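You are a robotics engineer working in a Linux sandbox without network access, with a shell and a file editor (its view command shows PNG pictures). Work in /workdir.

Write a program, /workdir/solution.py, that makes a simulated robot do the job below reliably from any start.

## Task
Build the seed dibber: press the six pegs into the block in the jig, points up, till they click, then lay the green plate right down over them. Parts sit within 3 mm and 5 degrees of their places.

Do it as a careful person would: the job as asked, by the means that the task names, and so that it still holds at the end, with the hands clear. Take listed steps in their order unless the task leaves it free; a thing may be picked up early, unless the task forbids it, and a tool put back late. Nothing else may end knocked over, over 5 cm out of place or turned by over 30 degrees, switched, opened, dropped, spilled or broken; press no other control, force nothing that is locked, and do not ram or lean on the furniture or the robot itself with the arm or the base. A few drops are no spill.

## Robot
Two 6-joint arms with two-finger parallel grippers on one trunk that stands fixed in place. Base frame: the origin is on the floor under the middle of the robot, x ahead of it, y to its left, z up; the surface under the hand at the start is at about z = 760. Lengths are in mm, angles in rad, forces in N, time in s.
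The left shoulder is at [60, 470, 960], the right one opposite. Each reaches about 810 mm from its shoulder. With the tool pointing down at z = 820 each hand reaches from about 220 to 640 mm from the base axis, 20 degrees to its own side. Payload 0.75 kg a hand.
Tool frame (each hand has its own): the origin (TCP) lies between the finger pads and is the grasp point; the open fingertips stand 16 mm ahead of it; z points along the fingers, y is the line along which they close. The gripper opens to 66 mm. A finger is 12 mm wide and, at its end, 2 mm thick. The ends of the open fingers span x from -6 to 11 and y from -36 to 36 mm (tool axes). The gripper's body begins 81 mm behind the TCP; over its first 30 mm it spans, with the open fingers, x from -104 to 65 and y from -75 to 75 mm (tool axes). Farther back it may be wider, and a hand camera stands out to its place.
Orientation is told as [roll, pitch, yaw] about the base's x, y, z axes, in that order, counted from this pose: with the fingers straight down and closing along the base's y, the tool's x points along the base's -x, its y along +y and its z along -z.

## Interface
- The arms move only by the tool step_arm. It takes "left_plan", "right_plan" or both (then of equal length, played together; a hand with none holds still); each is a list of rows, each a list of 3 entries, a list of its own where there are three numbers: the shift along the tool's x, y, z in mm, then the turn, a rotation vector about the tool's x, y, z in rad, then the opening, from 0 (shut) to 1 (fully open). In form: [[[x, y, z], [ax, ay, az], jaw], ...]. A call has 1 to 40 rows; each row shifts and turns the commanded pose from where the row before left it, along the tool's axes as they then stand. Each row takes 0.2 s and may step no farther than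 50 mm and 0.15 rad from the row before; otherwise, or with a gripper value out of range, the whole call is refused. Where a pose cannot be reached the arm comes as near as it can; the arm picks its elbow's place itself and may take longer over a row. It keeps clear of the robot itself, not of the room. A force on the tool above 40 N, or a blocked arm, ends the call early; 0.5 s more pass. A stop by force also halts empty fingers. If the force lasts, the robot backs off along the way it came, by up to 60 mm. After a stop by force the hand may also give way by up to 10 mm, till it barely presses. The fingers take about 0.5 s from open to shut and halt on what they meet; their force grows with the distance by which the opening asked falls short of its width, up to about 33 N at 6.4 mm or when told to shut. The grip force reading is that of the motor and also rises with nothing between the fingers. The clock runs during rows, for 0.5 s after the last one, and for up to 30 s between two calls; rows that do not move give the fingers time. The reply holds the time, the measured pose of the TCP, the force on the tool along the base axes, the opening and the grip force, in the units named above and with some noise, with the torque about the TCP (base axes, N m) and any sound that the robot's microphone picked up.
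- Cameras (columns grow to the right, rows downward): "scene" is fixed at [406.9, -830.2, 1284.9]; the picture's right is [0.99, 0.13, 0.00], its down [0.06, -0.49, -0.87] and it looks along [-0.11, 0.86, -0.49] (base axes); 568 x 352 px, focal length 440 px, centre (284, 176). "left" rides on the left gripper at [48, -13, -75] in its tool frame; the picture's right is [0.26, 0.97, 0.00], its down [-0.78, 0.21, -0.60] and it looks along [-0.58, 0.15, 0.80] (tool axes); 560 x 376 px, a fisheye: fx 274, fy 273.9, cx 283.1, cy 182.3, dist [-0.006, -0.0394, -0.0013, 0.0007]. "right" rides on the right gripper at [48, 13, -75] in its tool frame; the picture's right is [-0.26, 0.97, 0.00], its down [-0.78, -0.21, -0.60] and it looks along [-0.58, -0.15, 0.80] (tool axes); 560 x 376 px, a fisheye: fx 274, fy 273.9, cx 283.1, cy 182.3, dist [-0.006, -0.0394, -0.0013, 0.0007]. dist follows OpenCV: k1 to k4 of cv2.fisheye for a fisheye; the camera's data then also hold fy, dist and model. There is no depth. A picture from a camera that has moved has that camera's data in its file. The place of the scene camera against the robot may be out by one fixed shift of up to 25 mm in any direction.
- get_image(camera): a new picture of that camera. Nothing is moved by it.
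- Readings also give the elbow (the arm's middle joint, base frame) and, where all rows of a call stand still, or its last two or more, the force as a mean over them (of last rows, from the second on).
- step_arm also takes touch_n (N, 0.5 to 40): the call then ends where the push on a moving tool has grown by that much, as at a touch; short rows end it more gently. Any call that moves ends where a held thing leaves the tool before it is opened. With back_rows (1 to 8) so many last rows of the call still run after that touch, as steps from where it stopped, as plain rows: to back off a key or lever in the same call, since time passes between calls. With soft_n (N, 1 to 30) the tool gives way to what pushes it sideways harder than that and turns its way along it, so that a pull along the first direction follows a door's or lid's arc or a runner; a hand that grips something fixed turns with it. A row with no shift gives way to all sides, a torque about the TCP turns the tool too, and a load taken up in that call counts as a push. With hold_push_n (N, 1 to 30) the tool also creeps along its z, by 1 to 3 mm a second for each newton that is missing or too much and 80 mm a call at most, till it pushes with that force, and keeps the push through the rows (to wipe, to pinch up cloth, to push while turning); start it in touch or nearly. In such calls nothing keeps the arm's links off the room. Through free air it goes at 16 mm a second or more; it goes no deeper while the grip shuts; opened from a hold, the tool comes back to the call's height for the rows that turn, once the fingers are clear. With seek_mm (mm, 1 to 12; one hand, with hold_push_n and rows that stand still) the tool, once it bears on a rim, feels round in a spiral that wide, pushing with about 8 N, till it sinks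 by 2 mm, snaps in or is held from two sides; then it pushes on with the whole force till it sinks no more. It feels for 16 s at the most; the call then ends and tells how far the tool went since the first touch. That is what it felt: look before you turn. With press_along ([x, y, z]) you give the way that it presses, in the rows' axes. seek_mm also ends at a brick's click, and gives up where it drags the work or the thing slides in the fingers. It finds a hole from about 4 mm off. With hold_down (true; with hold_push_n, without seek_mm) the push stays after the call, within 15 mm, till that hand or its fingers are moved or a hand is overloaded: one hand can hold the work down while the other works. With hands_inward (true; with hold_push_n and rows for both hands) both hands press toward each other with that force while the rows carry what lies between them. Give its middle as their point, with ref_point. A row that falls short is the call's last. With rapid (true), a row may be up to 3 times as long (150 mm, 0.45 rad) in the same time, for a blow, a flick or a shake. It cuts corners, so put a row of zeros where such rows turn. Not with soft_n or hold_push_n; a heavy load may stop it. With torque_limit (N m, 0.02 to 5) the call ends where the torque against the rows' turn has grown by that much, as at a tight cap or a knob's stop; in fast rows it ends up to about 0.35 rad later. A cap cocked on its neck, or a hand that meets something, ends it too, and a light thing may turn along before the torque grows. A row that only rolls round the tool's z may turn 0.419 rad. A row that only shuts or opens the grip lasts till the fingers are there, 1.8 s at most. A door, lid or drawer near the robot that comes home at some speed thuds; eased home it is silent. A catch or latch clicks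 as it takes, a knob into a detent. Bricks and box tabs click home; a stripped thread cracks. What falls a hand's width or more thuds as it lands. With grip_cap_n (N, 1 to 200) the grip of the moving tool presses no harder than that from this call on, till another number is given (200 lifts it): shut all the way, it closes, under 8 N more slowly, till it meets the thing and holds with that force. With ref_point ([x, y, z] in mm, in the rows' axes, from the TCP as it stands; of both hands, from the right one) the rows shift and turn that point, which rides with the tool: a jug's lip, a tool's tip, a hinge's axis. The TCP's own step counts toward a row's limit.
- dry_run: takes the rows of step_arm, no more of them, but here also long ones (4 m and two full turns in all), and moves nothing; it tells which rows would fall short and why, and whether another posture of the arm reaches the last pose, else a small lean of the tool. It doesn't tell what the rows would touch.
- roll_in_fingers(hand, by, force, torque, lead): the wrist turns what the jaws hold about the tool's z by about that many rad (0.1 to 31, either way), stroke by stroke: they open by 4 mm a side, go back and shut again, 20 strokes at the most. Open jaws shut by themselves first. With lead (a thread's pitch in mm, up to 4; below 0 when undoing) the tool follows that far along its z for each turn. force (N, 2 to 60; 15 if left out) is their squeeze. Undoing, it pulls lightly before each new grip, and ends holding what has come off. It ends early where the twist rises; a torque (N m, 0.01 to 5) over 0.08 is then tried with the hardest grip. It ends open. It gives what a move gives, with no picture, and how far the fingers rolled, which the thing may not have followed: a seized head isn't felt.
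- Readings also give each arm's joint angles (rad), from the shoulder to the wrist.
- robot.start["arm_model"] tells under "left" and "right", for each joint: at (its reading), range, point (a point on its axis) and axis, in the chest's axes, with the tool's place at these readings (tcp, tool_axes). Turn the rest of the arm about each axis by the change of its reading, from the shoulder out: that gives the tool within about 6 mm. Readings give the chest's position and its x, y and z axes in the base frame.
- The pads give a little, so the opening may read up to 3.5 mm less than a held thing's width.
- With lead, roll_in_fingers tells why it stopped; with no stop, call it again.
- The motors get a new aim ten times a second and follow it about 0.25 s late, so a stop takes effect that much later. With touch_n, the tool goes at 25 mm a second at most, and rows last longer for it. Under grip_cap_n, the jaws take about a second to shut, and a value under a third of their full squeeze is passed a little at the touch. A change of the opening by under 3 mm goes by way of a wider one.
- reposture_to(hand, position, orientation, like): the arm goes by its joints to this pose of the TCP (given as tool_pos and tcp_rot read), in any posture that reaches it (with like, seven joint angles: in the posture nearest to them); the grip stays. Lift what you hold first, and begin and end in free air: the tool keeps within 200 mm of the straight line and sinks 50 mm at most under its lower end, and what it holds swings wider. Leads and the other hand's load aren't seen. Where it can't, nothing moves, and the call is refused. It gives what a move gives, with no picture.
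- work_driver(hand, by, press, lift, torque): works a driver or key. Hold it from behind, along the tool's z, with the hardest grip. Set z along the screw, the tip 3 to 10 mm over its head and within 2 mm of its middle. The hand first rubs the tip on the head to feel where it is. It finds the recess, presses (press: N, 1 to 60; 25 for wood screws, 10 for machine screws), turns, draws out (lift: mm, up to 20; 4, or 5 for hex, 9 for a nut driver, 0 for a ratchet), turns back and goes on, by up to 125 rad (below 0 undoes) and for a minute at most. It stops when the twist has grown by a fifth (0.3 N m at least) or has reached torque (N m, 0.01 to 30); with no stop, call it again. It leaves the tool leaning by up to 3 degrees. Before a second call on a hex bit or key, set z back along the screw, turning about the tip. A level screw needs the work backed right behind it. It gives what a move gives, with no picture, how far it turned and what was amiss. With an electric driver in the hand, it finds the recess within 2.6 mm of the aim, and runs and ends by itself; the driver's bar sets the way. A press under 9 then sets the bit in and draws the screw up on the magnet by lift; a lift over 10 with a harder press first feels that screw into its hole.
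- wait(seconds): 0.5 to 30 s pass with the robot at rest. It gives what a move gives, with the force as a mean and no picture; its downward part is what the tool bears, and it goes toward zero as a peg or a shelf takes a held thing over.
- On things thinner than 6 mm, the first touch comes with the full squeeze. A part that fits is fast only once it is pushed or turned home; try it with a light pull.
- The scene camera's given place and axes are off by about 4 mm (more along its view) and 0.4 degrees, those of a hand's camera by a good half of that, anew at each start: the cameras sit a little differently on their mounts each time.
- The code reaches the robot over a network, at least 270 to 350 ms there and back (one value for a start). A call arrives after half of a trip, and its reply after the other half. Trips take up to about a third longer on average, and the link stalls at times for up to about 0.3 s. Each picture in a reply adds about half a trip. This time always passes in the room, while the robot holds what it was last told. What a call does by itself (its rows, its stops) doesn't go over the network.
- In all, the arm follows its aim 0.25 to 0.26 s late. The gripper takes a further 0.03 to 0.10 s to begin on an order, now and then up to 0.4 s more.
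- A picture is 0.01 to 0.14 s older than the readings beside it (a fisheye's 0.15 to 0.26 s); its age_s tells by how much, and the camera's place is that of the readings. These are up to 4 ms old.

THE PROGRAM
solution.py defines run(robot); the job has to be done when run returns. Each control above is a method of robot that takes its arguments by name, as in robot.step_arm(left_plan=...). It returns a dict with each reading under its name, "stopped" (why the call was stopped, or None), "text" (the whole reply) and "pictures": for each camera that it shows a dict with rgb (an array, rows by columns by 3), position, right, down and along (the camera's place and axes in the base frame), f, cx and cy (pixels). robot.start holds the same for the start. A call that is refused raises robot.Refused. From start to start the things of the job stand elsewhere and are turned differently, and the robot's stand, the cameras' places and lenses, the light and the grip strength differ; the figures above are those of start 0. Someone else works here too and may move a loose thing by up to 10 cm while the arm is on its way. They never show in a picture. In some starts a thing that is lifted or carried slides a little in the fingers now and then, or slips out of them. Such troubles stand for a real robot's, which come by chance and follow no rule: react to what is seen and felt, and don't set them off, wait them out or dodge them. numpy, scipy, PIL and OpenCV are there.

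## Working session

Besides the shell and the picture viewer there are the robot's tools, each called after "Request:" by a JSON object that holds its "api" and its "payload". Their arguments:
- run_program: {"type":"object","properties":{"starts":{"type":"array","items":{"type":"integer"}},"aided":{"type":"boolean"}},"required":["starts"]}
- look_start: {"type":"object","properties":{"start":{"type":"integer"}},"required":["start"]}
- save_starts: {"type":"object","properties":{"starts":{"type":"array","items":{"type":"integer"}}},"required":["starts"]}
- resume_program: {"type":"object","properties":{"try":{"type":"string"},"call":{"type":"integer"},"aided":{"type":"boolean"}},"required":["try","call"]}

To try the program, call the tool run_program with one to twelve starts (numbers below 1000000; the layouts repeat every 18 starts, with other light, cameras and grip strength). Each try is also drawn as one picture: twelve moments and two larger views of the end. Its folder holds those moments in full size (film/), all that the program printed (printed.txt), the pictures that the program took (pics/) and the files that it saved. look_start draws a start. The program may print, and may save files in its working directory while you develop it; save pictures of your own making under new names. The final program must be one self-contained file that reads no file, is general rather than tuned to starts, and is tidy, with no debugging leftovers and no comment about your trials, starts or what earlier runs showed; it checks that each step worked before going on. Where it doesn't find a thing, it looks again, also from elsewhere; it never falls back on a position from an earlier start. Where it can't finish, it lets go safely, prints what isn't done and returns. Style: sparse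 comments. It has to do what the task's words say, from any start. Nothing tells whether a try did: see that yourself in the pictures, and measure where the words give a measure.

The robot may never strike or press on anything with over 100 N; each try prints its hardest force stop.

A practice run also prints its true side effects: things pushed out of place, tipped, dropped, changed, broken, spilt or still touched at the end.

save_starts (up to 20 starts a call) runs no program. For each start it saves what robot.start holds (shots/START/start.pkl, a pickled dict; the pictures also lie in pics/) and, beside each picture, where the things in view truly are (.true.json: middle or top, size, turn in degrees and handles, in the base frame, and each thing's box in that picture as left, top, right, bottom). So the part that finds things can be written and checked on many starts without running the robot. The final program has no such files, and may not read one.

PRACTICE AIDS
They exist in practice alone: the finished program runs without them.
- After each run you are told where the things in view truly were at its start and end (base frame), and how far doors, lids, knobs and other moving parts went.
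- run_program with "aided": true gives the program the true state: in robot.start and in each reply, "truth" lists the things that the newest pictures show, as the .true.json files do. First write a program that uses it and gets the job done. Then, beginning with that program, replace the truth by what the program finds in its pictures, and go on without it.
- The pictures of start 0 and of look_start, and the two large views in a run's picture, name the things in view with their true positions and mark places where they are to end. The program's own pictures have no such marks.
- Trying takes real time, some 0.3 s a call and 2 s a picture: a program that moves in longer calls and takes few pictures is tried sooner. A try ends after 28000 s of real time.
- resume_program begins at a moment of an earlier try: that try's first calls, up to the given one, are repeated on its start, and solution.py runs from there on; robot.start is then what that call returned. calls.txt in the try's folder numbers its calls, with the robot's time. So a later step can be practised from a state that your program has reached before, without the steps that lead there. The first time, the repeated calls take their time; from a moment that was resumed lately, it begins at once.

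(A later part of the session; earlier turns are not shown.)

```bash
cd /workdir/dev; cat arm.py bench.py
```

```text
OPEN, AJAR = 66.0, 28.0


class Setback(Exception):
    pass


def attitude(azimuth, lean=0.0):
    """Tool axes with the camera facing along azimuth and the fingers leaning that way."""
    return rot(Z * azimuth) @ rot(-Y * lean) @ DOWN


def raised(T, height):
    return pose(Z * height) @ T


def hand_parts(opening):
    """Both ends of each part as (z, x from, x to, y from, y to) in tool axes; the hand is mirrored in y."""
    h = opening / 2
    body = [(-50, -75, -26, 33, h, h + 30), (-72, -110, -28, 30, 0, 80), (-62, -104, 32, 71, 0, 38),
            (-80, -131, -110, -54, 0, 28), (-110, -240, -45, 45, 0, 40)]
    finger = [(16, -1.5, 8.3, h, h + 2.5), (-50, -26, 33, h, h + 27)]
    return np.array([finger] + [[(b[0], *b[2:]), b[1:]] for b in body], float)


@functools.cache
def hand_points(opening):
    slices = np.vstack([np.linspace(a, b, int((a[0] - b[0]) / 10) + 2) for a, b in hand_parts(opening)])
    return np.array([(x, sign * y, z) for z, x0, x1, *ys in slices for x in (x0, (x0 + x1) / 2, x1) for y in ys
                     for sign in (-1, 1)])


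def hand_distance(pts, opening):
    x, y, z, squares = pts[..., 0], abs(pts[..., 1]), pts[..., 2], []
    for a, b in hand_parts(opening):
        u = np.clip((z - a[0]) / (b[0] - a[0]), 0, 1)
        level, x0, x1, y0, y1 = (m + (n - m) * u for m, n in zip(a, b))
        squares.append((z - level) ** 2 + (x - np.clip(x, x0, x1)) ** 2 + (y - np.clip(y, y0, y1)) ** 2)
    return np.sqrt(np.min(squares, 0))


class Arm:
    FRICTION = np.array([2.3, 20, 5, 2.5, 3, 3]) / 1000
    STIFFNESS = np.array([100, 265, 227, 20, 50, 10]) * 1000

    def __init__(self, robot, side, cal):
        self.robot, self.side, self.cal, self.shoulder = robot, side, cal, cal.shoulders[side]
        self.reply, self.clicks, self.held, self.load = robot.start, 0, None, np.zeros((0, 3))
        T = cam_pose(robot.start["pictures"][side]) @ inv(MOUNT[side])
        self.bias = self.reply[side + "_tool_pos"] - T[:3, 3]
        self.q, self.jaw = ik(self.shoulder, T), OPEN
        self.command, self.way = self.q.copy(), np.zeros(6)
        self.lag = np.c_[np.zeros(6), self.FRICTION]
        self.lag_cov = np.array([np.diag([f + 0.002, 0.3 * f]) ** 2 for f in self.FRICTION])

    @property
    def tool(self):
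        return self.cal.tool(self.side, self.q)

    @property
    def opening(self):
        return self.reply[self.side + "_grip_width"]

    @property
    def body(self):
        return np.vstack([hand_points(max(self.jaw, AJAR)), self.load])

    def view(self, pic=None):
        pic = pic or self.robot.get_image(camera=self.side)["pictures"][self.side]
        self.q = ik(self.shoulder, cam_pose(pic) @ inv(MOUNT[self.side]))
        view = View(self.side, pic, self.q, OPEN if self.opening > OPEN - 1 else self.opening)
        self.cal.locate(view)
        return view

    def play(self, commands, still=1, **options):
        """Sends motor commands as rows; False if the robot broke off."""
        poses = [fk(self.shoulder, q) for q in [self.command] + list(commands)]
        rows = []
        for a, b in zip(poses, poses[1:]):
            step = inv(a) @ b
            turn = rotvec(step[:3, :3])
            n = int(max(norm(step[:3, 3]) / 49, norm(turn) / 0.148)) + 1
            rows += [(rot(-turn * i / n) @ step[:3, 3] / n, turn / n) for i in range(n)]
        rows += [(np.zeros(3), np.zeros(3))] * still
        rows = [[shift.tolist(), turn.tolist(), self.jaw / OPEN] for shift, turn in rows]
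        self.command = commands[-1] if len(commands) else self.command
        for i in range(0, len(rows), 40):
            self.reply = self.robot.step_arm(**{self.side + "_plan": rows[i:i + 40]}, **options)
            self.q = ik(self.shoulder, pose(-self.bias) @ read_pose(self.reply, self.side))
            self.clicks += bool(re.search(r"heard:.*(snap|click)", self.reply["text"]))
            if self.reply["stopped"] or "out of reach" in self.reply["text"]:
                self.command, self.way = self.q.copy(), np.zeros(6)
                self.lag_cov[:, 0, 0] += self.FRICTION ** 2
                return False
        return True

    def follow(self, path):
        """Takes the motors along a path, leading each by what its friction holds back."""
        commands, turned_at, start = [], self.q.copy(), self.q
        for before, q in zip([self.q] + path, path):
            way = np.where(abs(q - before) > 1e-4, np.sign(q - before), self.way)
            turned_at, self.way = np.where(way != self.way, before, turned_at), way
            commands.append(q + self.lag[:, 0] + way * self.lag[:, 1])
        if not self.play(commands):
            raise Setback("the %s arm was stopped: %s" % (self.side, self.reply["stopped"] or "out of reach"))
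        for j in range(6):
            self.lag_cov[j, 0, 0] += 1e-5 * norm(self.q - start)
            if (self.q[j] - turned_at[j]) * self.way[j] > 0.006:
                h = np.array([1, self.way[j]])
                gain = self.lag_cov[j] @ h / (h @ self.lag_cov[j] @ h + 0.0015 ** 2)
                self.lag[j] += gain * (self.command[j] - self.q[j] - h @ self.lag[j])
                self.lag_cov[j] -= np.outer(gain, h @ self.lag_cov[j])

    def line(self, start, goal, step):
        turn = rotvec(start[:3, :3].T @ goal[:3, :3])
        n = int(max(norm(goal[:3, 3] - start[:3, 3]) / step, norm(turn) / 0.1)) + 1
        return list(self.cal.joints(self.side, np.array([
            pose(start[:3, 3] * (1 - u) + goal[:3, 3] * u, start[:3, :3] @ rot(turn * u))
            for u in np.arange(1, n + 1) / n])))

    def move(self, goal, step=12):
        self.follow(self.line(self.tool, goal, step))

    def approach(self, goal, tolerance, tries=3):
        """Comes slowly down to goal, and anew with a better aim while it ends too far to one side."""
        aim = goal
        for _ in range(tries):
            over = raised(aim, 11)
            self.follow(self.line(self.tool, over, 9) + self.line(over, aim, 2))
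            miss = self.tool[:3, 3] - goal[:3, 3]
            LOG("approach", miss)
            if norm(miss * [1, 1, 0.4]) < tolerance:
                break
            aim = pose(-0.7 * miss) @ aim

    def push(self, T, force, rows=3):
        """Aims at T and bears straight down with that force, by the give of each joint."""
        q = self.cal.joints(self.side, T)
        torque = -force * jacobian(self.shoulder, q)[2]
        self.way = np.sign(torque) * (abs(torque) > 250 * force)
        goal = q + self.lag[:, 0] + self.way * self.lag[:, 1] + torque / self.STIFFNESS
        done = self.play(list(np.linspace(self.command, goal, rows + 1)[1:]), 2)
        LOG("push", force, self.tool[:3, 3] - T[:3, 3], (self.q - q) * 1000, torque / 100, self.reply[self.side + "_mean force"], self.clicks, self.opening)
        return done

    def relax(self):
        self.way = np.zeros(6)
        self.play(list(np.linspace(self.command, self.q + self.lag[:, 0], 3)[1:]), 0)

    def grip(self, opening):
        self.jaw = opening
        self.play([], 2)
        if opening:
            self.held, self.load = None, np.zeros((0, 3))

    def strain(self, T):
        """A cost for holding the tool at T that is infinite beyond the joints' ranges."""
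        _, upper, bend, roll, pitch, twist = np.moveaxis(self.cal.joints(self.side, T), -1, 0)
        room = np.array([3 * (1.18 - upper), bend - BEND - 0.3, 2 - abs(roll), pitch - 0.35, 2 * (2.14 - pitch),
                         2 * (2.9 - abs(twist))])
        cost = 2 * (np.maximum(1 - room / 0.3, 0) ** 2).sum(0) + 0.7 * roll ** 2 + 0.08 * twist ** 2
        return np.where(room.min(0) > 0, cost, np.inf)

    def bearing(self, point):
        return math.atan2(*(point - self.shoulder)[1::-1])

    def within_reach(self, T, strain=np.inf):
        inward = -rot(Z * self.bearing(T[:3, 3]))[:, 0]
        options = np.array([pose(inward * d) @ T for d in range(0, 400, 4)])
        costs = self.strain(options)
        if not np.isfinite(costs).any():
            raise Setback("a pose is out of reach")
        return options[(costs < costs.min() + strain).argmax()]

    def swing(self, goal):
        """Goes by the joints, without dipping below the lower end of the way."""
        self.cal.play[self.side] = np.zeros(6)
        end, body = self.cal.joints(self.side, goal), self.body
        floor = min(apply(T, body)[:, 2].min() for T in (self.tool, goal))
        n = int(max(norm(goal[:3, 3] - self.tool[:3, 3]) / 32, abs(end - self.q).max() / 0.135)) + 2
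        path = []
        for u in np.r_[np.arange(1, n) / (n - 0.7), 1]:
            q = self.q + (end - self.q) * u
            T = self.cal.tool(self.side, q)
            T = raised(T, max(0, floor - apply(T, body)[:, 2].min()))
            path.append(self.cal.joints(self.side, T) if np.isfinite(self.strain(T)) else q)
        self.follow(path)


SAFE_HEIGHT = TABLE + 84
JIG = np.array([146.0, 82, 18])


def box_distance(pts, T, size):
    p = apply(inv(T), pts)
    out = np.concatenate([abs(p[..., :2]) - size[:2] / 2, p[..., 2:]], -1)
    return norm(np.maximum(out, 0)) + np.minimum(out.max(-1), 0)


class Bench:
    """What is known of the things on the table, and the ways to look at them."""

    def __init__(self, robot):
        start = robot.start
        chest = np.round(start["chest position"])
        self.cal = Calibration({s: chest + start["arm_model"][s]["point"][1] for s in SIDES})
        self.left, self.right = self.arms = [Arm(robot, side, self.cal) for side in SIDES]
        self.robot, self.parked = robot, set()
        self.pegs, self.lost, self.plate = [], [], None
        self.filled, self.clicked = set(), set()

    @property
    def boxes(self):
        boxes = [(self.cal.place(b), b.size) for b in BOARDS] + [(raised(self.cal.place(BLOCK), -12), JIG)]
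        return boxes + ([] if self.plate is None else [(self.plate, PLATE.size)])

    def middle(self, board):
        return self.cal.place(board)[:3, 3]

    def seat(self, board, i):
        return Peg(apply(self.cal.place(board), board.holes[i] - Z * TENON))

    def clearance(self, tools):
        """How far the ajar hand stays from the table and the boards at each of these poses."""
        hand = hand_points(AJAR) @ tools[:, :3, :3].swapaxes(1, 2) + tools[:, None, :3, 3]
        gaps, low = hand[..., 2] - TABLE, hand[..., 2] < BLOCK.top + 6
        gaps[low] = np.min([gaps[low]] + [box_distance(hand[low], T, size) for T, size in self.boxes], 0)
        # The far side of the table holds other things, which aren't mapped.
        astray = (hand[..., 0] > self.middle(BLOCK)[0] + 100) & (hand[..., 2] < SAFE_HEIGHT)
        return np.where(astray, np.minimum(gaps, 0), gaps).min(1)

    def above(self, arm, T):
        return raised(T, max(0, SAFE_HEIGHT - apply(T, arm.body)[:, 2].min()))

    def rise(self, arm):
        goal = self.above(arm, arm.tool)
        height = goal[2, 3] - arm.tool[2, 3]
        if height > 4:
            clear = raised(arm.tool, min(height, 16))
            arm.follow(arm.line(arm.tool, clear, 5.5) + arm.line(clear, arm.within_reach(goal), 15))

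    def park(self, arm):
        if arm not in self.parked:
            self.rise(arm)
            arm.swing(pose(arm.shoulder + [270, 40 * np.sign(arm.shoulder[1]), 30], attitude(0)))
            self.parked.add(arm)

    def travel(self, arm, goal):
        self.park(self.left if arm is self.right else self.right)
        self.parked.discard(arm)
        self.rise(arm)
        arm.swing(arm.within_reach(self.above(arm, goal)))

    def snap(self, arm):
        view = arm.view()
        self.cal.add(view)
        return view

    def look(self, arm, target, turn, lean, distance):
        R, eye = attitude(arm.bearing(target) + turn, lean), MOUNT[arm.side][:3, 3]
        sight = unit(np.array([-0.36, -eye[1] / 120, 0.93]))
        self.rise(arm)
        arm.jaw = OPEN
        self.travel(arm, arm.within_reach(self.above(arm, pose(target - R @ (eye + distance * sight), R)), 0.5))
        return self.snap(arm)

    def scan(self, near):
        """Views of the table, beginning with the parts next to that point."""
        spots = np.array([(x, y, TABLE) for x in (320, 470) for y in range(-480, 400, 160)])
        spots = [np.r_[near[:2], TABLE]] + sorted(spots, key=lambda spot: norm(spot - near))
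        for spot, (turn, lean) in itertools.product(spots, ((0.9, 0), (-0.7, 0.1))):
            yield self.look(self.left if spot[1] > 0 else self.right, spot, turn, lean, 240)

    def survey(self):
        for arm in (self.right, self.left):
            self.cal.add(arm.view(self.robot.start["pictures"][arm.side]))
        for board, arm in ((BLOCK, self.right), (RACK, self.left)):
            views = self.scan(arm.tool[:3, 3] + 70 * X)
            if board not in self.cal.known and not any(board in self.cal.known for _ in views):
                raise Setback("the %s was not found" % board.name)
        for board, *how in ((RACK, 1.9, -0.2, 230), (RACK, 0.8, 0, 220), (RACK, 0, 0.45, 230), (BLOCK, 0, 0.3, 260),
                            (RACK, -0.8, -0.1, 220), (RACK, -1.9, 0.1, 220)):
            self.look(self.left, self.middle(board), *how)
        for board, *how in ((BLOCK, -1.5, 0, 190), (BLOCK, -0.3, -0.35, 190), (BLOCK, 0, 0.45, 200),
                            (RACK, 0, 0.3, 240), (RACK, 0.9, 0.1, 240), (BLOCK, 2.0, 0, 190)):
            self.look(self.right, self.middle(board), *how)
        views = self.cal.pending
        self.cal.settle()
        self.note_pegs(views)
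        plates = [T for T in map(find_plate, views) if T is not None]
        self.plate = plates[-1] if plates else None

    def at_rest(self, peg):
        """The seen peg put exactly on what bears it."""
        if 20 < peg.tilt < 83:
            return peg
        upright, middle = peg.tilt <= 20, peg.at(22)
        axis = Z if upright else unit(peg.axis * [1, 1, 0])
        levels = [TABLE] + [T[2, 3] for T, size in self.boxes if box_distance(middle * [1, 1, 0], T, size) < 0]
        if upright and len(levels) > 1:
            levels.append(RACK.top - TENON)
        heights = np.array(levels) + (22 if upright else PEG_RADIUS)
        height = heights[abs(heights - middle[2]).argmin()]
        return Peg(np.r_[middle[:2], height] - 22 * axis, axis) if abs(height - middle[2]) < 4 else peg

    @property
    def missing(self):
        return 6 - len(self.pegs) - len(self.filled)

    def note_pegs(self, views):
        known = self.pegs + [self.seat(BLOCK, i).moved(pose(Z * h)) for i in self.filled for h in (0, 5)]
        for peg in sorted(find_pegs(views, self.boxes, known), key=lambda p: -p.support)[:self.missing]:
            LOG("found", peg.foot, peg.axis * 10, peg.support, peg.share)
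            gaps = [norm(peg.foot - self.seat(BLOCK, i).at(2)) for i in range(6)]
            if min(gaps) < 6:
                self.filled.add(int(np.argmin(gaps)))
            else:
                self.pegs.append(self.at_rest(peg))

    def lose(self, peg):
        self.pegs.remove(peg)
        self.lost.append(peg.foot)

    def search_pegs(self, limit=None):
        views = []
        near, self.lost = self.lost[-1] if self.lost else self.middle(RACK), []
        for view in itertools.islice(self.scan(near), limit):
            views.append(view)
            if len(views) % 2 == 0:
                self.pegs = [p for p in self.pegs if not all(absent(v, p, self.boxes) for v in views[-2:])]
                self.note_pegs(views[-6:])
                if not self.missing:
                    return

    def search_plate(self):
        near = self.middle(BLOCK) - 200 * Y if self.plate is None else self.plate[:3, 3]
        for view in self.scan(near):
            T = find_plate(view)
            if T is not None:
                self.plate = T
                return
        raise Setback("the plate was not found")
```

```bash
cd /workdir/dev; cat plan.py job.py devtools.py
```

```text
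GRIP_POINT, GRIP_HEIGHT = np.array([3.4, 0, 12.5]), 22.0
LEANS = np.radians(np.r_[-120:-60:10, -60:61:5, 70:121:10])
GRIPS = np.array([[pose(Z * GRIP_HEIGHT, attitude(math.radians(spin), lean)) @ pose(-GRIP_POINT)
                   for spin in range(0, 360, 15)] for lean in LEANS])
DETOUR, HOPELESS = 7.0, 200.0


def crowding(gap):
    return (np.maximum(9 - gap, 0) / 4) ** 2 + 8 * np.maximum(2 - gap, 0)


def detour_cost(peg):
    return DETOUR * (1 if peg.upright else 2.5)


class Station:
    """A place of a peg, with the cost of holding it there for each arm, lean and spin."""

    def __init__(self, bench, peg, neighbours):
        tools = peg.frame() @ GRIPS
        lifted = raised(tools, SAFE_HEIGHT - peg.foot[2])
        self.base = np.array([np.maximum(arm.strain(tools), arm.strain(lifted)) for arm in bench.arms])
        self.base[:, tools[..., 2, 2] > -0.5] = np.inf
        usable = np.isfinite(self.base).any(0)
        R, p = tools[usable][:, :3, :3], tools[usable][:, None, :3, 3]
        gap, slant = bench.clearance(tools[usable]), np.arccos(np.minimum(-R[:, 2, 2], 1))
        self.base[:, usable] += np.where(gap < -0.5, np.inf, 0.3 * np.maximum(5 - gap, 0) ** 2) + 5 * slant ** 2
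        self.base += bench.variety * np.random.random(self.base.shape)
        self.hindrance = {}
        for other in neighbours:
            if other is not peg and norm(other.foot - peg.foot) < 200:
                cost = crowding((hand_distance((other.at(STATIONS) - p) @ R, AJAR) - STATION_RADII).min(1))
                if cost.any():
                    self.hindrance[other] = np.zeros(usable.shape)
                    self.hindrance[other][usable] = cost
        self.memo = {}

    def costs(self, present):
        return self.base + sum(cost for other, cost in self.hindrance.items() if other in present)

    def by_lean(self, present):
        key = present.intersection(self.hindrance)
        if key not in self.memo:
            self.memo[key] = self.costs(key).min(2)
        return self.memo[key]

    def grip(self, present, arm, lean):
        return GRIPS[lean, self.costs(present)[arm, lean].argmin()]


class Planner:
    """Chooses which peg goes where next, so that all the rest can still be reached."""

    def __init__(self, bench):
        self.bench = bench
        self.seats = [bench.seat(BLOCK, i) for i in range(6)]
        self.free = [seat for i, seat in enumerate(self.seats) if i not in bench.filled]
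        self.present = frozenset(bench.pegs + [self.seats[i] for i in bench.filled])
        self.station = functools.cache(lambda peg: Station(bench, peg, bench.pegs + self.seats))
        self.best = functools.cache(self.search)

    def search(self, present):
        options = []
        for peg, seat in itertools.product(self.bench.pegs, self.free):
            if peg in present and seat not in present:
                rest = present - {peg}
                take, put = self.station(peg).by_lean(rest), self.station(seat).by_lean(rest)
                cost = min((take + put).min(), take.min() + detour_cost(peg) + put.min(), HOPELESS)
                options.append((cost + 0.98 * self.best(rest | {seat})[0], peg, seat))
        return min(options, key=lambda o: o[0], default=(0, None, None))

    def spare_places(self, present, lying):
        """Free holes of the rack and free spots of the table, as (peg, hole or None)."""
        bench = self.bench
        others = np.array([Z * 1e4] + [p.at(h) for p in present for h in (5, 25, 45)]) * [1, 1, 0] + Z * TABLE
        holes = [(bench.seat(RACK, i), (RACK, i)) for i in range(6)]
        places = [(seat, hole) for seat, hole in holes if norm((others - seat.foot)[:, :2]).min() > 25]
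        spots = np.array([(x, y, TABLE) for x in range(290, 480, 20) for y in range(-260, 261, 20)], float)
        room = np.min([norm(spots[:, None] - others).min(1) - 10] + [box_distance(spots, *b) for b in bench.boxes], 0)
        far = np.max([norm(spots - arm.shoulder) for arm in bench.arms], 0)
        spots = spots[np.argsort(np.maximum(far, 580) + 8 * np.maximum(38 - room, 0) - 0.2 * room)[:4]]
        places += [(Peg(spot), None) for spot in spots]
        return places + [(Peg(spots[0] + Z * PEG_RADIUS - 26 * axis, axis), None) for axis in circle(12) if lying]

    def detour(self, take, present, lying):
        """The best place to put a peg down for a new grip, given what each grip costs where it is."""
        onward = np.min([self.station(seat).by_lean(present) for seat in self.free], 0)
        options, onward = [], [onward]
        for place, hole in self.spare_places(present, lying):
            there = self.station(place).by_lean(present)
            rest = min((there + (onward[0] if place.upright else onward)).min(), 40)
            options.append(((take + there).min() + rest + (hole is None), place, hole))
            onward.append(there + rest + DETOUR)
        return min(options, key=lambda o: o[0])

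    def choose(self, take, place, present):
        both = take + self.station(place).by_lean(present)
        if not np.isfinite(both).any():
            raise Setback("a peg is out of reach")
        return np.unravel_index(both.argmin(), both.shape)

    def next_move(self):
        """The arm, the peg, its grip, and the place, its hole and the grip there."""
        _, peg, place = self.best(self.present)
        rest, hole = self.present - {peg}, (BLOCK, self.seats.index(place))
        take, put = self.station(peg).by_lean(rest), self.station(place).by_lean(rest)
        direct = (take + put).min()
        if direct > take.min() + detour_cost(peg) + put.min():
            cost, *spare = self.detour(take, rest, not peg.upright)
            if cost + DETOUR / 2 < direct:
                place, hole = spare
        arm, lean = self.choose(take, place, rest)
        LOG("plan", round(self.best(self.present)[0], 1), SIDES[arm], peg.foot, round(peg.tilt), "->", place.foot, hole and (hole[0].name, hole[1]), "lean", np.degrees(LEANS[lean]).round(), "direct", direct.round(1), take[arm, lean].round(1), self.station(place).by_lean(rest)[arm, lean].round(1))
        return (self.bench.arms[arm], peg, self.station(peg).grip(rest, arm, lean),
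                (place, hole, self.station(place).grip(rest, arm, lean)))

    def place_for_held(self, arm):
        take = np.full((2, len(LEANS)), np.inf)
        take[self.bench.arms.index(arm), (GRIPS[:, 0, 2, :3] @ arm.held.axis).argmax()] = 0
        _, place, hole = self.detour(take, self.present, True)
        return place, hole, self.station(place).grip(self.present, *self.choose(take, place, self.present))


class Job(Bench):
    variety = 0.0

    def pick(self, arm, peg, grip):
        self.rise(arm)
        arm.jaw = AJAR
        self.travel(arm, peg.frame() @ grip)
        view, seen = self.snap(arm), peg
        for gone in [p for p in self.pegs if absent(view, p, self.boxes)]:
            self.lose(gone)
            raise Setback("a peg is no longer where it was")
        for _ in range(4):
            seen = refit_peg(view, seen, self.boxes)
            if seen is None:
                self.lose(peg)
                raise Setback("the peg is not seen where it was")
            options = np.array([seen.frame() @ grip @ pose(X * d) for d in (0, -1, 1, -2, 2)])
            goal = options[np.minimum(self.clearance(options), 3.5).argmax() if peg.upright else 0]
            miss = arm.tool[:3, 3] - goal[:3, 3]
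            LOG("pick", seen.foot - peg.foot, seen.support, round(seen.share, 2), miss)
            if norm(miss[:2]) < 2.5 and -3 < miss[2] < (3.5 if peg.upright else 1.5):
                break
            arm.approach(goal, 1.8, 2)
            view = arm.view()
        arm.grip(0)
        if not 11.5 < arm.opening < 16.5:
            self.lose(peg)
            raise Setback("the fingers did not close on the peg")
        self.pegs.remove(peg)
        held = seen.moved(inv(arm.tool))
        arm.held = Peg(held.foot * [1, 0, 1], held.axis * [1, 0, 1])
        self.gauge(arm, arm.view())

    def gauge(self, arm, view):
        if arm.opening < 5:
            raise Setback("the peg has left the fingers")
        LOG("   held", arm.held.foot, arm.held.axis * 57.3)
        arm.held = held_peg(view, self.cal.mount(arm.side), arm.held)
        arm.load = arm.held.at(np.array([0, PEG_LENGTH]))
        LOG("   now ", arm.held.foot, arm.held.axis * 57.3, arm.held.support, arm.opening)

    def aim(self, arm, place, grip, height=0.0):
        """The tool pose that has the held peg that high over the place."""
        R = (place.frame() @ grip)[:3, :3]
        R = rot(np.cross(R @ arm.held.axis, place.axis)) @ R
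        return pose(place.foot + Z * height - R @ arm.held.foot, R)

    def let_go(self, arm):
        arm.relax()
        arm.grip(AJAR)

    def put(self, arm, place, hole, grip):
        self.travel(arm, self.aim(arm, place, grip))
        if hole is None:
            self.gauge(arm, self.snap(arm))
            arm.approach(self.aim(arm, place, grip, 4), 3)
            arm.move(self.aim(arm, place, grip, -2), 1.5)
        else:
            self.insert(arm, hole, grip)
        standing = arm.held.moved(arm.tool)
        self.let_go(arm)
        if hole is None or hole[0] is RACK:
            self.pegs.append(self.at_rest(standing))

    def insert(self, arm, hole, grip):
        board, clicks = hole[0], arm.clicks

        def sunk(depth):
            return self.aim(arm, self.seat(*hole), grip, TENON - depth)

        def entered(depth):
            LOG("entered", apply(arm.tool, arm.held.foot) - self.seat(*hole).at(TENON), arm.reply[arm.side + "_contact_force"])
            return arm.clicks > clicks or apply(arm.tool, arm.held.foot)[2] < board.top - depth
        for attempt in range(3):
            arm.move(sunk(-32), 8)
            self.cal.loosen(board, 1.0)
            self.gauge(arm, self.snap(arm))
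            arm.approach(sunk(-3), 1.1)
            arm.move(sunk(6.5), 1.6)
            if not entered(3.3):
                down = -arm.tool[2, :3]
                arm.play([], 5, hold_push_n=6, seek_mm=3 + attempt, press_along=down.tolist())
                LOG("seek", said(arm.reply))
            if entered(3.3) and board is BLOCK and arm.clicks == clicks:
                arm.push(sunk(8), 6)
                arm.push(sunk(11), 15, 5)
            arm.relax()
            if arm.clicks == clicks:
                self.gauge(arm, arm.view())
            if entered(4):
                if board is BLOCK:
                    self.filled.add(hole[1])
                    if arm.clicks > clicks:
                        self.clicked.add(hole[1])
                return
        raise Setback("the peg did not go into its hole")

    def measure(self, arm, i):
        """How far the peg in the block's hole stands above its seat."""
        seat = self.seat(BLOCK, i)
        peg = fit_peg([self.snap(arm)], Peg(seat.at(2)), self.boxes, (0.7, 0.7, 3, 0.02, 0.02), (9, 5, 3))
        LOG("measure", peg.foot - seat.foot, peg.axis * 57.3, peg.support, peg.share)
        if peg.support < 12:
            self.filled.remove(i)
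            self.lost.append(seat.foot)
            raise Setback("the peg is not in its hole")
        return peg.foot[2] - seat.foot[2]

    def press_home(self, i):
        """Takes the peg by its cone, where the fingers can't slide, and presses till it clicks."""
        arm, grip = Planner(self).grip_in_block(i)
        self.rise(arm)
        arm.jaw, clicks = AJAR, arm.clicks
        self.travel(arm, self.seat(BLOCK, i).frame() @ grip)
        self.cal.loosen(BLOCK, 1.0)
        height = self.measure(arm, i)
        goal = raised(self.seat(BLOCK, i).frame() @ grip, height + 19)
        arm.approach(goal, 1.5)
        arm.grip(0)
        for force in (16, 22, 28):
            if arm.clicks == clicks:
                arm.push(raised(goal, -2), force, 4)
        self.let_go(arm)
        if arm.clicks == clicks and self.measure(arm, i) > 1.5:
            raise Setback("the peg did not click")
        self.clicked.add(i)

    def plate_grips(self, target):
        """The arm and its poses, relative to the plate, for taking the plate and for laying it on the target."""
        options = []
        for arm, lean, *spins in itertools.product(self.arms, np.radians(range(-30, 31, 5)), (0, 1), (0, 1)):
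            depth = min(9.5, self.plate[2, 3] - TABLE - 1.5) - 4.9 * abs(math.sin(lean))
            grips = [pose(-Z * depth, attitude(spin * math.pi, lean)) @ pose([-3.4, 0, -16]) for spin in spins]
            tools = np.array([raised(T @ grip, h) for T, grip in zip((self.plate, target), grips) for h in (0, 65)])
            options.append((arm.strain(tools).sum() + 30 * lean ** 2, arm, *grips))
        cost, *choice = min(options, key=lambda o: o[0])
        if not np.isfinite(cost):
            raise Setback("the plate is out of reach")
        return choice

    def lay_plate(self):
        self.search_plate()
        target = raised(self.cal.place(BLOCK), PLATE.size[2])
        arm, take, lay = self.plate_grips(target)
        self.rise(arm)
        arm.jaw = OPEN
        self.travel(arm, self.plate @ take)
        for height in (22, 0):
            seen = refit_plate(arm.view(), self.plate)
            if seen is None:
                raise Setback("the plate is not seen where it was")
            LOG("plate", seen[:3, 3], np.degrees(rotvec(seen[:3, :3])))
            self.plate = seen
            arm.approach(raised(seen @ take, height), 2.0, 2)
        arm.grip(0)
        if not -5 < arm.opening - PLATE.size[1] < 2:
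            raise Setback("the fingers did not close on the plate")
        held = inv(arm.tool) @ self.plate
        held[1, 3] = 0
        corners = np.array(list(itertools.product((-0.5, 0.5), (-0.5, 0.5), [-1]))) * PLATE.size
        arm.load = apply(held, corners)
        self.travel(arm, target @ lay)
        seen = refit_plate(arm.view(), arm.tool @ held)
        LOG("held plate", held[:3, 3], None if seen is None else (inv(arm.tool) @ seen)[:3, 3], arm.opening)
        held = held if seen is None else inv(arm.tool) @ seen
        goal = target @ pose(R=(lay @ inv(take))[:3, :3]) @ inv(held)
        arm.approach(raised(goal, 38), 1.5)
        arm.move(raised(goal, -2), 2.5)
        arm.push(goal, 4)
        arm.relax()
        arm.grip(OPEN)
        self.plate = target

    def plate_gap(self):
        """How far the plate's highest corner stands above where it belongs."""
        target = raised(self.cal.place(BLOCK), PLATE.size[2])
        views = [self.look(self.right, target[:3, 3], *how) for how in ((0.9, 0.25, 190), (-0.9, 0.25, 190))]
        T, support = fit_plate_outline(views, target)
        LOG("laid", T[:3, 3] - target[:3, 3], np.degrees(rotvec(T[:3, :3] @ target[:3, :3].T)), support)
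        return T[2, 3] - target[2, 3] + abs(T[2, :2]) @ PLATE.size[:2] / 2 if support > 35 else np.inf

    def step(self):
        """Does the next thing; True once all is done."""
        holding = [arm for arm in self.arms if arm.held]
        if holding:
            self.put(holding[0], *Planner(self).place_for_held(holding[0]))
        elif self.filled - self.clicked:
            self.press_home(min(self.filled - self.clicked))
        elif self.missing and (self.lost or not self.pegs):
            self.search_pegs(8 if self.pegs else None)
            if self.missing and not self.pegs:
                raise Setback("a peg was not found")
        elif self.pegs:
            arm, peg, grip, destination = Planner(self).next_move()
            self.pick(arm, peg, grip)
            self.put(arm, *destination)
        else:
            self.lay_plate()
            return self.plate_gap() < 30
        return False

    def recover(self):
        for arm in self.arms:
            if arm.held and arm.opening < 5:
                self.lost.append(arm.tool[:3, 3])
                arm.held = None
            if not arm.held and not arm.jaw:
                arm.grip(min(OPEN, max(AJAR, arm.opening + 12)))

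    def build(self):
        setbacks = 0
        while setbacks < 4:
            try:
                CHECKPOINT(self)
                self.recover()
                if self.step():
                    break
            except Setback as setback:
                print("Setback:", setback)
                setbacks += 1
                self.variety = min(0.5 * setbacks, 3)
        for arm in self.arms:
            self.rise(arm)


def run(robot):
    job = Job(robot)
    job.survey()
    job.build()

import pickle,sys
np.set_printoptions(precision=1,suppress=True,linewidth=200)
_S=dict(t=0,n=0,k=0)
def LOG(*a): print('%d/%.0f'%(_S['n'],_S['t']),*a,file=_S['f'],flush=True)
def said(r): return [l for l in r['text'].split('\n') if not l.startswith(('left_','right_','chest','time','right joints','left joints'))]
def CHECKPOINT(J):
    pk=lambda p: p and (p.foot,p.axis)
    pickle.dump(dict(x=J.cal.x,cov=J.cal.cov,play=J.cal.play,arms=[{k:(pk(v) if k=='held' else v) for k,v in a.__dict__.items() if k not in('robot','cal')} for a in J.arms],pegs=[pk(p) for p in J.pegs],parked=[a in J.parked for a in J.arms],rest={k:v for k,v in J.__dict__.items() if k not in('robot','cal','arms','left','right','pegs','parked')}),open('c%d.pkl'%_S['n'],'wb'))
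    LOG('--- checkpoint',sorted(J.filled),sorted(J.clicked))
class Spy:
    def __init__(s,r): s.r=r; s.start=r.start; s.Refused=r.Refused
    def step_arm(s,**k):
        r=s.r.step_arm(**k); _S['n']+=1; _S['t']=r['time']
        if said(r): LOG('said',said(r))
        return r
    def get_image(s,**k):
        r=s.r.get_image(**k); _S['n']+=1
        if 'heard' in r.get('text',''): LOG('img said',r['text'])
        return r
_run=run
_print=print
def print(*a,**k):
    if 'file' not in k: _print('%d/%.0f >>>'%(_S['n'],_S['t']),*a,file=_S['f'],flush=True)
    _print(*a,**k)
def load(robot,run_dir,n):
    d=pickle.load(open('/workdir/runs/%s/c%d.pkl'%(run_dir,n),'rb')); robot.start=pickle.load(open('/workdir/shots/0/start.pkl','rb')); J=Job(robot); cal=J.cal
    cal.x=d['x'];cal.prior=cal.x.copy();cal.posterior=cal.cov=d['cov'];cal.settled=True;cal.known=set(BOARDS);cal.play=d['play']; _S['n']=n
    for a,s in zip(J.arms,d['arms']): a.__dict__.update(s); a.held=a.held and Peg(*a.held)
    J.pegs=[Peg(*p) for p in d['pegs']]; J.parked={a for a,p in zip(J.arms,d['parked']) if p}; J.__dict__.update(d['rest'])
    return J
def run(robot):
    _S['f']=open('log.txt','w'); robot=Spy(robot)
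    if RESUME: resumed(load(robot,*RESUME))
    else: _run(robot)
def resumed(J): J.build()
RESUME=None
```

```bash
cd /workdir; cat runs/015_start11/log.txt | cut -c1-230
```

```text
26/58 found [336.1  12.4 759.8] [-0.  0. 10.] 323 0.9444444444444444
26/58 found [419.2  13.9 760.1] [-0.1  0.  10. ] 300 0.872093023255814
26/58 found [362.4 -26.1 759.7] [-0.  0. 10.] 286 0.7688172043010753
26/58 found [383.2 117.6 773.4] [-0. -0. 10.] 253 0.8846153846153846
26/58 found [424.5 125.  773.8] [-0. -0. 10.] 223 0.7743055555555556
26/58 found [249.1  91.9 759.8] [ 0.1  0.  10. ] 164 0.8770053475935828
26/58 --- checkpoint [] []
26/58 plan 3.9 right [336.   12.4 760. ] 0 -> [ 436.3 -103.5  778. ] ('block', 3) lean 0.0 direct 0.0 0.0 0.0
28/70 pick [-0.1  0.4  0. ] 41 1.0 [ 0.4  0.6 71.4]
29/74 approach [ 0.7 -0.1  1.6]
30/74 pick [0.6 1.3 0. ] 53 0.84 [-0.3  0.7  1.6]
32/76    held [ 2.2  0.  35.4] [ -0.1   0.  -57.3]
32/76    now  [ 3.7 -0.2 35.4] [ -0.4   0.1 -57.3] 37 13.6
36/83    held [ 3.7 -0.2 35.4] [ -0.4   0.1 -57.3]
36/83    now  [ 3.7 -0.3 35.4] [ -0.3   0.1 -57.3] 36 13.6
37/86 approach [ 1.3 -0.4  1.7]
38/88 approach [-1.1 -0.8 -0.7]
39/91 approach [-1.2 -0.7 -2.4]
40/93 entered [ 0.3  0.4 -3.1] [-1.5, 0.4, 3.8]
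41/109 said ['the right tool went since the first touch: [-0.1, -1.2, -9.2]', 'heard: snap', 'stopped in row 5 (right hand): it sank and bears again, or is held from two sides; the commanded pose is now the measured one']
41/109 seek ['the right tool went since the first touch: [-0.1, -1.2, -9.2]', 'heard: snap', 'stopped in row 5 (right hand): it sank and bears again, or is held from two sides; the commanded pose is now the measured one']
41/109 entered [  0.4  -0.6 -13.2] [-1.1, -1.3, -0.3]
42/110 entered [  0.9   0.1 -13.2] [2.7, 3.6, 0.9]
44/113 --- checkpoint [3] [3]
44/113 plan 4.0 right [362.4 -26.1 760. ] 0 -> [ 436.3 -142.7  778. ] ('block', 5) lean 0.0 direct 0.0 0.0 0.0
47/118 pick [ 0.4 -0.  -0. ] 29 0.66 [ 0.8  0.3 64.6]
48/122 approach [1.9 1.3 4.2]
49/124 approach [-2.5 -1.6 -3.8]
50/124 pick [ 1.   0.4 -0. ] 30 0.46 [-2.9 -1.6 -4.1]
51/127 approach [ 2.5 -0.2  1.2]
52/130 approach [-1.5  0.8  1.7]
53/130 pick [1.3 0.2 0. ] 42 0.66 [-1.6  1.2  1.4]
55/132    held [ 1.6 -0.  35.2] [ -0.    0.  -57.3]
55/132    now  [ 2.1 -0.1 35.2] [ -0.   -0.1 -57.3] 25 13.7
59/139    held [ 2.1 -0.1 35.2] [ -0.   -0.1 -57.3]
59/139    now  [ 2.1 -0.1 35.1] [ -0.2  -0.2 -57.3] 33 13.7
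60/142 approach [0.7 0.4 0.4]
61/145 entered [ 1.5 -0.5 -3.5] [0.5, -0.2, 5.5]
61/145 entered [ 1.5 -0.5 -3.5] [0.5, -0.2, 5.5]
62/146 push 6 [ 1.3 -0.5  1. ] [-2.1 -2.5  1.1 -1.2 -3.5 -0.2] [-0.  30.2 15.9  0.2 -0.   0. ] [2.9, 0.93, 10.1] 1 13.7
63/149 said ['heard: snap']
63/149 push 15 [ 0.1 -1.9 -3.4] [ -3.2   0.7  11.5   0.6 -14.1  -1.9] [-0.  75.4 39.6  0.5 -0.1  0. ] [5.9, 3.42, 15.17] 2 13.7
64/150 entered [ -0.1  -1.9 -14.6] [0.5, -0.7, 2.4]
66/152 --- checkpoint [3, 5] [3, 5]
66/152 plan 4.0 right [249.2  92.  760. ] 0 -> [ 401.6 -101.2  778. ] ('block', 2) lean 10.0 direct 0.3 0.2 0.2
70/159 pick [ 0.3  0.1 -0. ] 55 1.0 [-0.3  1.2 61.5]
71/163 approach [ 4.  -0.7  0.6]
72/166 approach [-0.2 -0.8 -2.2]
73/166 pick [0.5 1.2 0. ] 67 0.94 [-1.1  0.4 -2. ]
75/168    held [ 4.1  0.  32.1] [-10.   -0.  -56.4]
75/168    now  [ 6.6 -0.4 32. ] [-10.4   0.3 -56.3] 39 13.9
79/176    held [ 6.6 -0.4 32. ] [-10.4   0.3 -56.3]
79/176    now  [ 7.9 -0.2 32.2] [-10.2   0.2 -56.4] 37 13.9
80/179 approach [1.9 0.4 0.8]
81/181 approach [ 0.4  0.2 -0.5]
82/184 entered [ 1.1 -0.1 -3.2] [-1.8, -2.3, 6.4]
83/201 said ['the right tool went since the first touch: [0.2, 0.2, -7.2]']
83/201 seek ['the right tool went since the first touch: [0.2, 0.2, -7.2]']
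83/201 entered [  1.2   0.1 -11.7] [4.6, 5.9, 9.4]
84/202 said ['heard: snap']
84/202 push 6 [-0.8 -1.7 -5.2] [ -2.4   1.6  18.5   4.2 -26.4 -10.4] [-0.  30.4 17.2  0.2  2.1  0. ] [2.32, 2.68, 9.54] 3 13.9
85/205 push 15 [-1.1 -2.7 -3.9] [ -3.9  -2.1  20.5   6.2 -22.6  -8.3] [-0.  75.9 42.7  0.4  5.2 -0. ] [3.19, 4.17, 19.05] 3 13.9
86/206 entered [ -0.5  -2.  -14.9] [0.5, 2.0, 10.0]
88/209 --- checkpoint [2, 3, 5] [2, 3, 5]
88/209 plan 3.8 right [419.   13.9 760. ] 0 -> [ 401.2 -141.3  778. ] ('block', 4) lean 10.0 direct 0.3 0.2 0.2
92/216 pick [0.6 0.7 0. ] 57 0.98 [-0.4 -4.3 61.1]
93/220 approach [ 0.6  1.  -0.3]
94/220 pick [1.3 1.4 0. ] 66 0.94 [ 0.1  2.3 -0.2]
96/221    held [ 7. -0. 33.] [ -9.9  -0.  -56.4]
96/221    now  [ 8.8 -0.3 33. ] [-10.1   0.  -56.4] 48 13.5
100/229    held [ 8.8 -0.3 33. ] [-10.1   0.  -56.4]
100/229    now  [ 8.7 -0.2 33.1] [-10.    0.  -56.4] 29 13.5
101/232 approach [1.7 1.  0.2]
102/235 approach [-0.5 -1.1 -0.2]
103/238 approach [-0.1 -1.   0. ]
104/240 entered [ 0.4 -0.8 -3.7] [0.0, -0.4, 5.8]
104/240 entered [ 0.4 -0.8 -3.7] [0.0, -0.4, 5.8]
105/242 push 6 [ 0.4 -0.8  0.9] [-1.7 -3.4  2.8 -0.1 -1.6  5.7] [-0.  28.7 16.5  0.1  2.   0. ] [2.2, 2.62, 9.22] 3 13.5
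106/244 said ['heard: snap']
106/244 push 15 [-1.3 -2.4 -2.2] [-2.4  1.1  6.2  2.1  0.4  4.4] [-0.  71.7 41.   0.2  5.  -0. ] [4.08, 4.08, 14.3] 4 13.5
107/245 entered [ -1.7  -2.6 -13.2] [0.4, 0.2, -1.1]
109/248 --- checkpoint [2, 3, 4, 5] [2, 3, 4, 5]
109/248 plan 3.6 left [424.4 125.  774. ] 0 -> [438.2 -62.1 778. ] ('block', 1) lean 25.0 direct 2.2 1.3 1.0
113/258 pick [ 0.2  0.6 -0. ] 47 0.9 [-6.9 -3.9 47.5]
114/261 approach [-0.4 -2.1  1.7]
115/264 approach [ 1.   2.5 -0.9]
116/264 pick [0.7 0.4 0. ] 34 0.81 [ 0.3  2.5 -1.2]
117/267 approach [-0.5 -0.1 -0.8]
118/267 pick [0.7 0.2 0. ] 34 0.83 [-0.9  0.2 -1.3]
120/269    held [11.7  0.  31.5] [-24.1   0.  -52. ]
120/269    now  [10.   0.4 31.3] [-24.1   0.  -52. ] 18 13.9
124/276    held [10.   0.4 31.3] [-24.1   0.  -52. ]
124/276    now  [10.9  0.2 31.2] [-24.3   0.  -51.9] 48 13.9
125/279 approach [-0.9 -0.2  0.3]
126/281 entered [-0.1  0.1 -4. ] [-2.3, 2.7, 3.0]
126/281 entered [-0.1  0.1 -4. ] [-2.3, 2.7, 3.0]
127/283 push 6 [-0.4  0.8  0.3] [-0.6 -5.   8.6  3.9 -4.  -4.6] [ 0.  38.5 21.6  0.3  4.4 -0. ] [0.84, -0.47, 8.07] 0 13.9
128/285 push 15 [-1.7  3.4 -3.5] [ 0.3 -3.8 16.3  3.1 -0.7  2.8] [ 0.  96.2 54.   0.8 11.1  0. ] [5.93, -6.97, 17.3] 0 13.9
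130/287    held [10.9  0.2 31.2] [-24.3   0.  -51.9]
130/287    now  [ 6.8  0.  26.6] [-18.1   0.1 -54.4] 25 13.9
130/287 entered [-1.2  0.8 -8.8] [4.2, -4.7, 4.6]
132/290 --- checkpoint [1, 2, 3, 4, 5] [2, 3, 4, 5]
```

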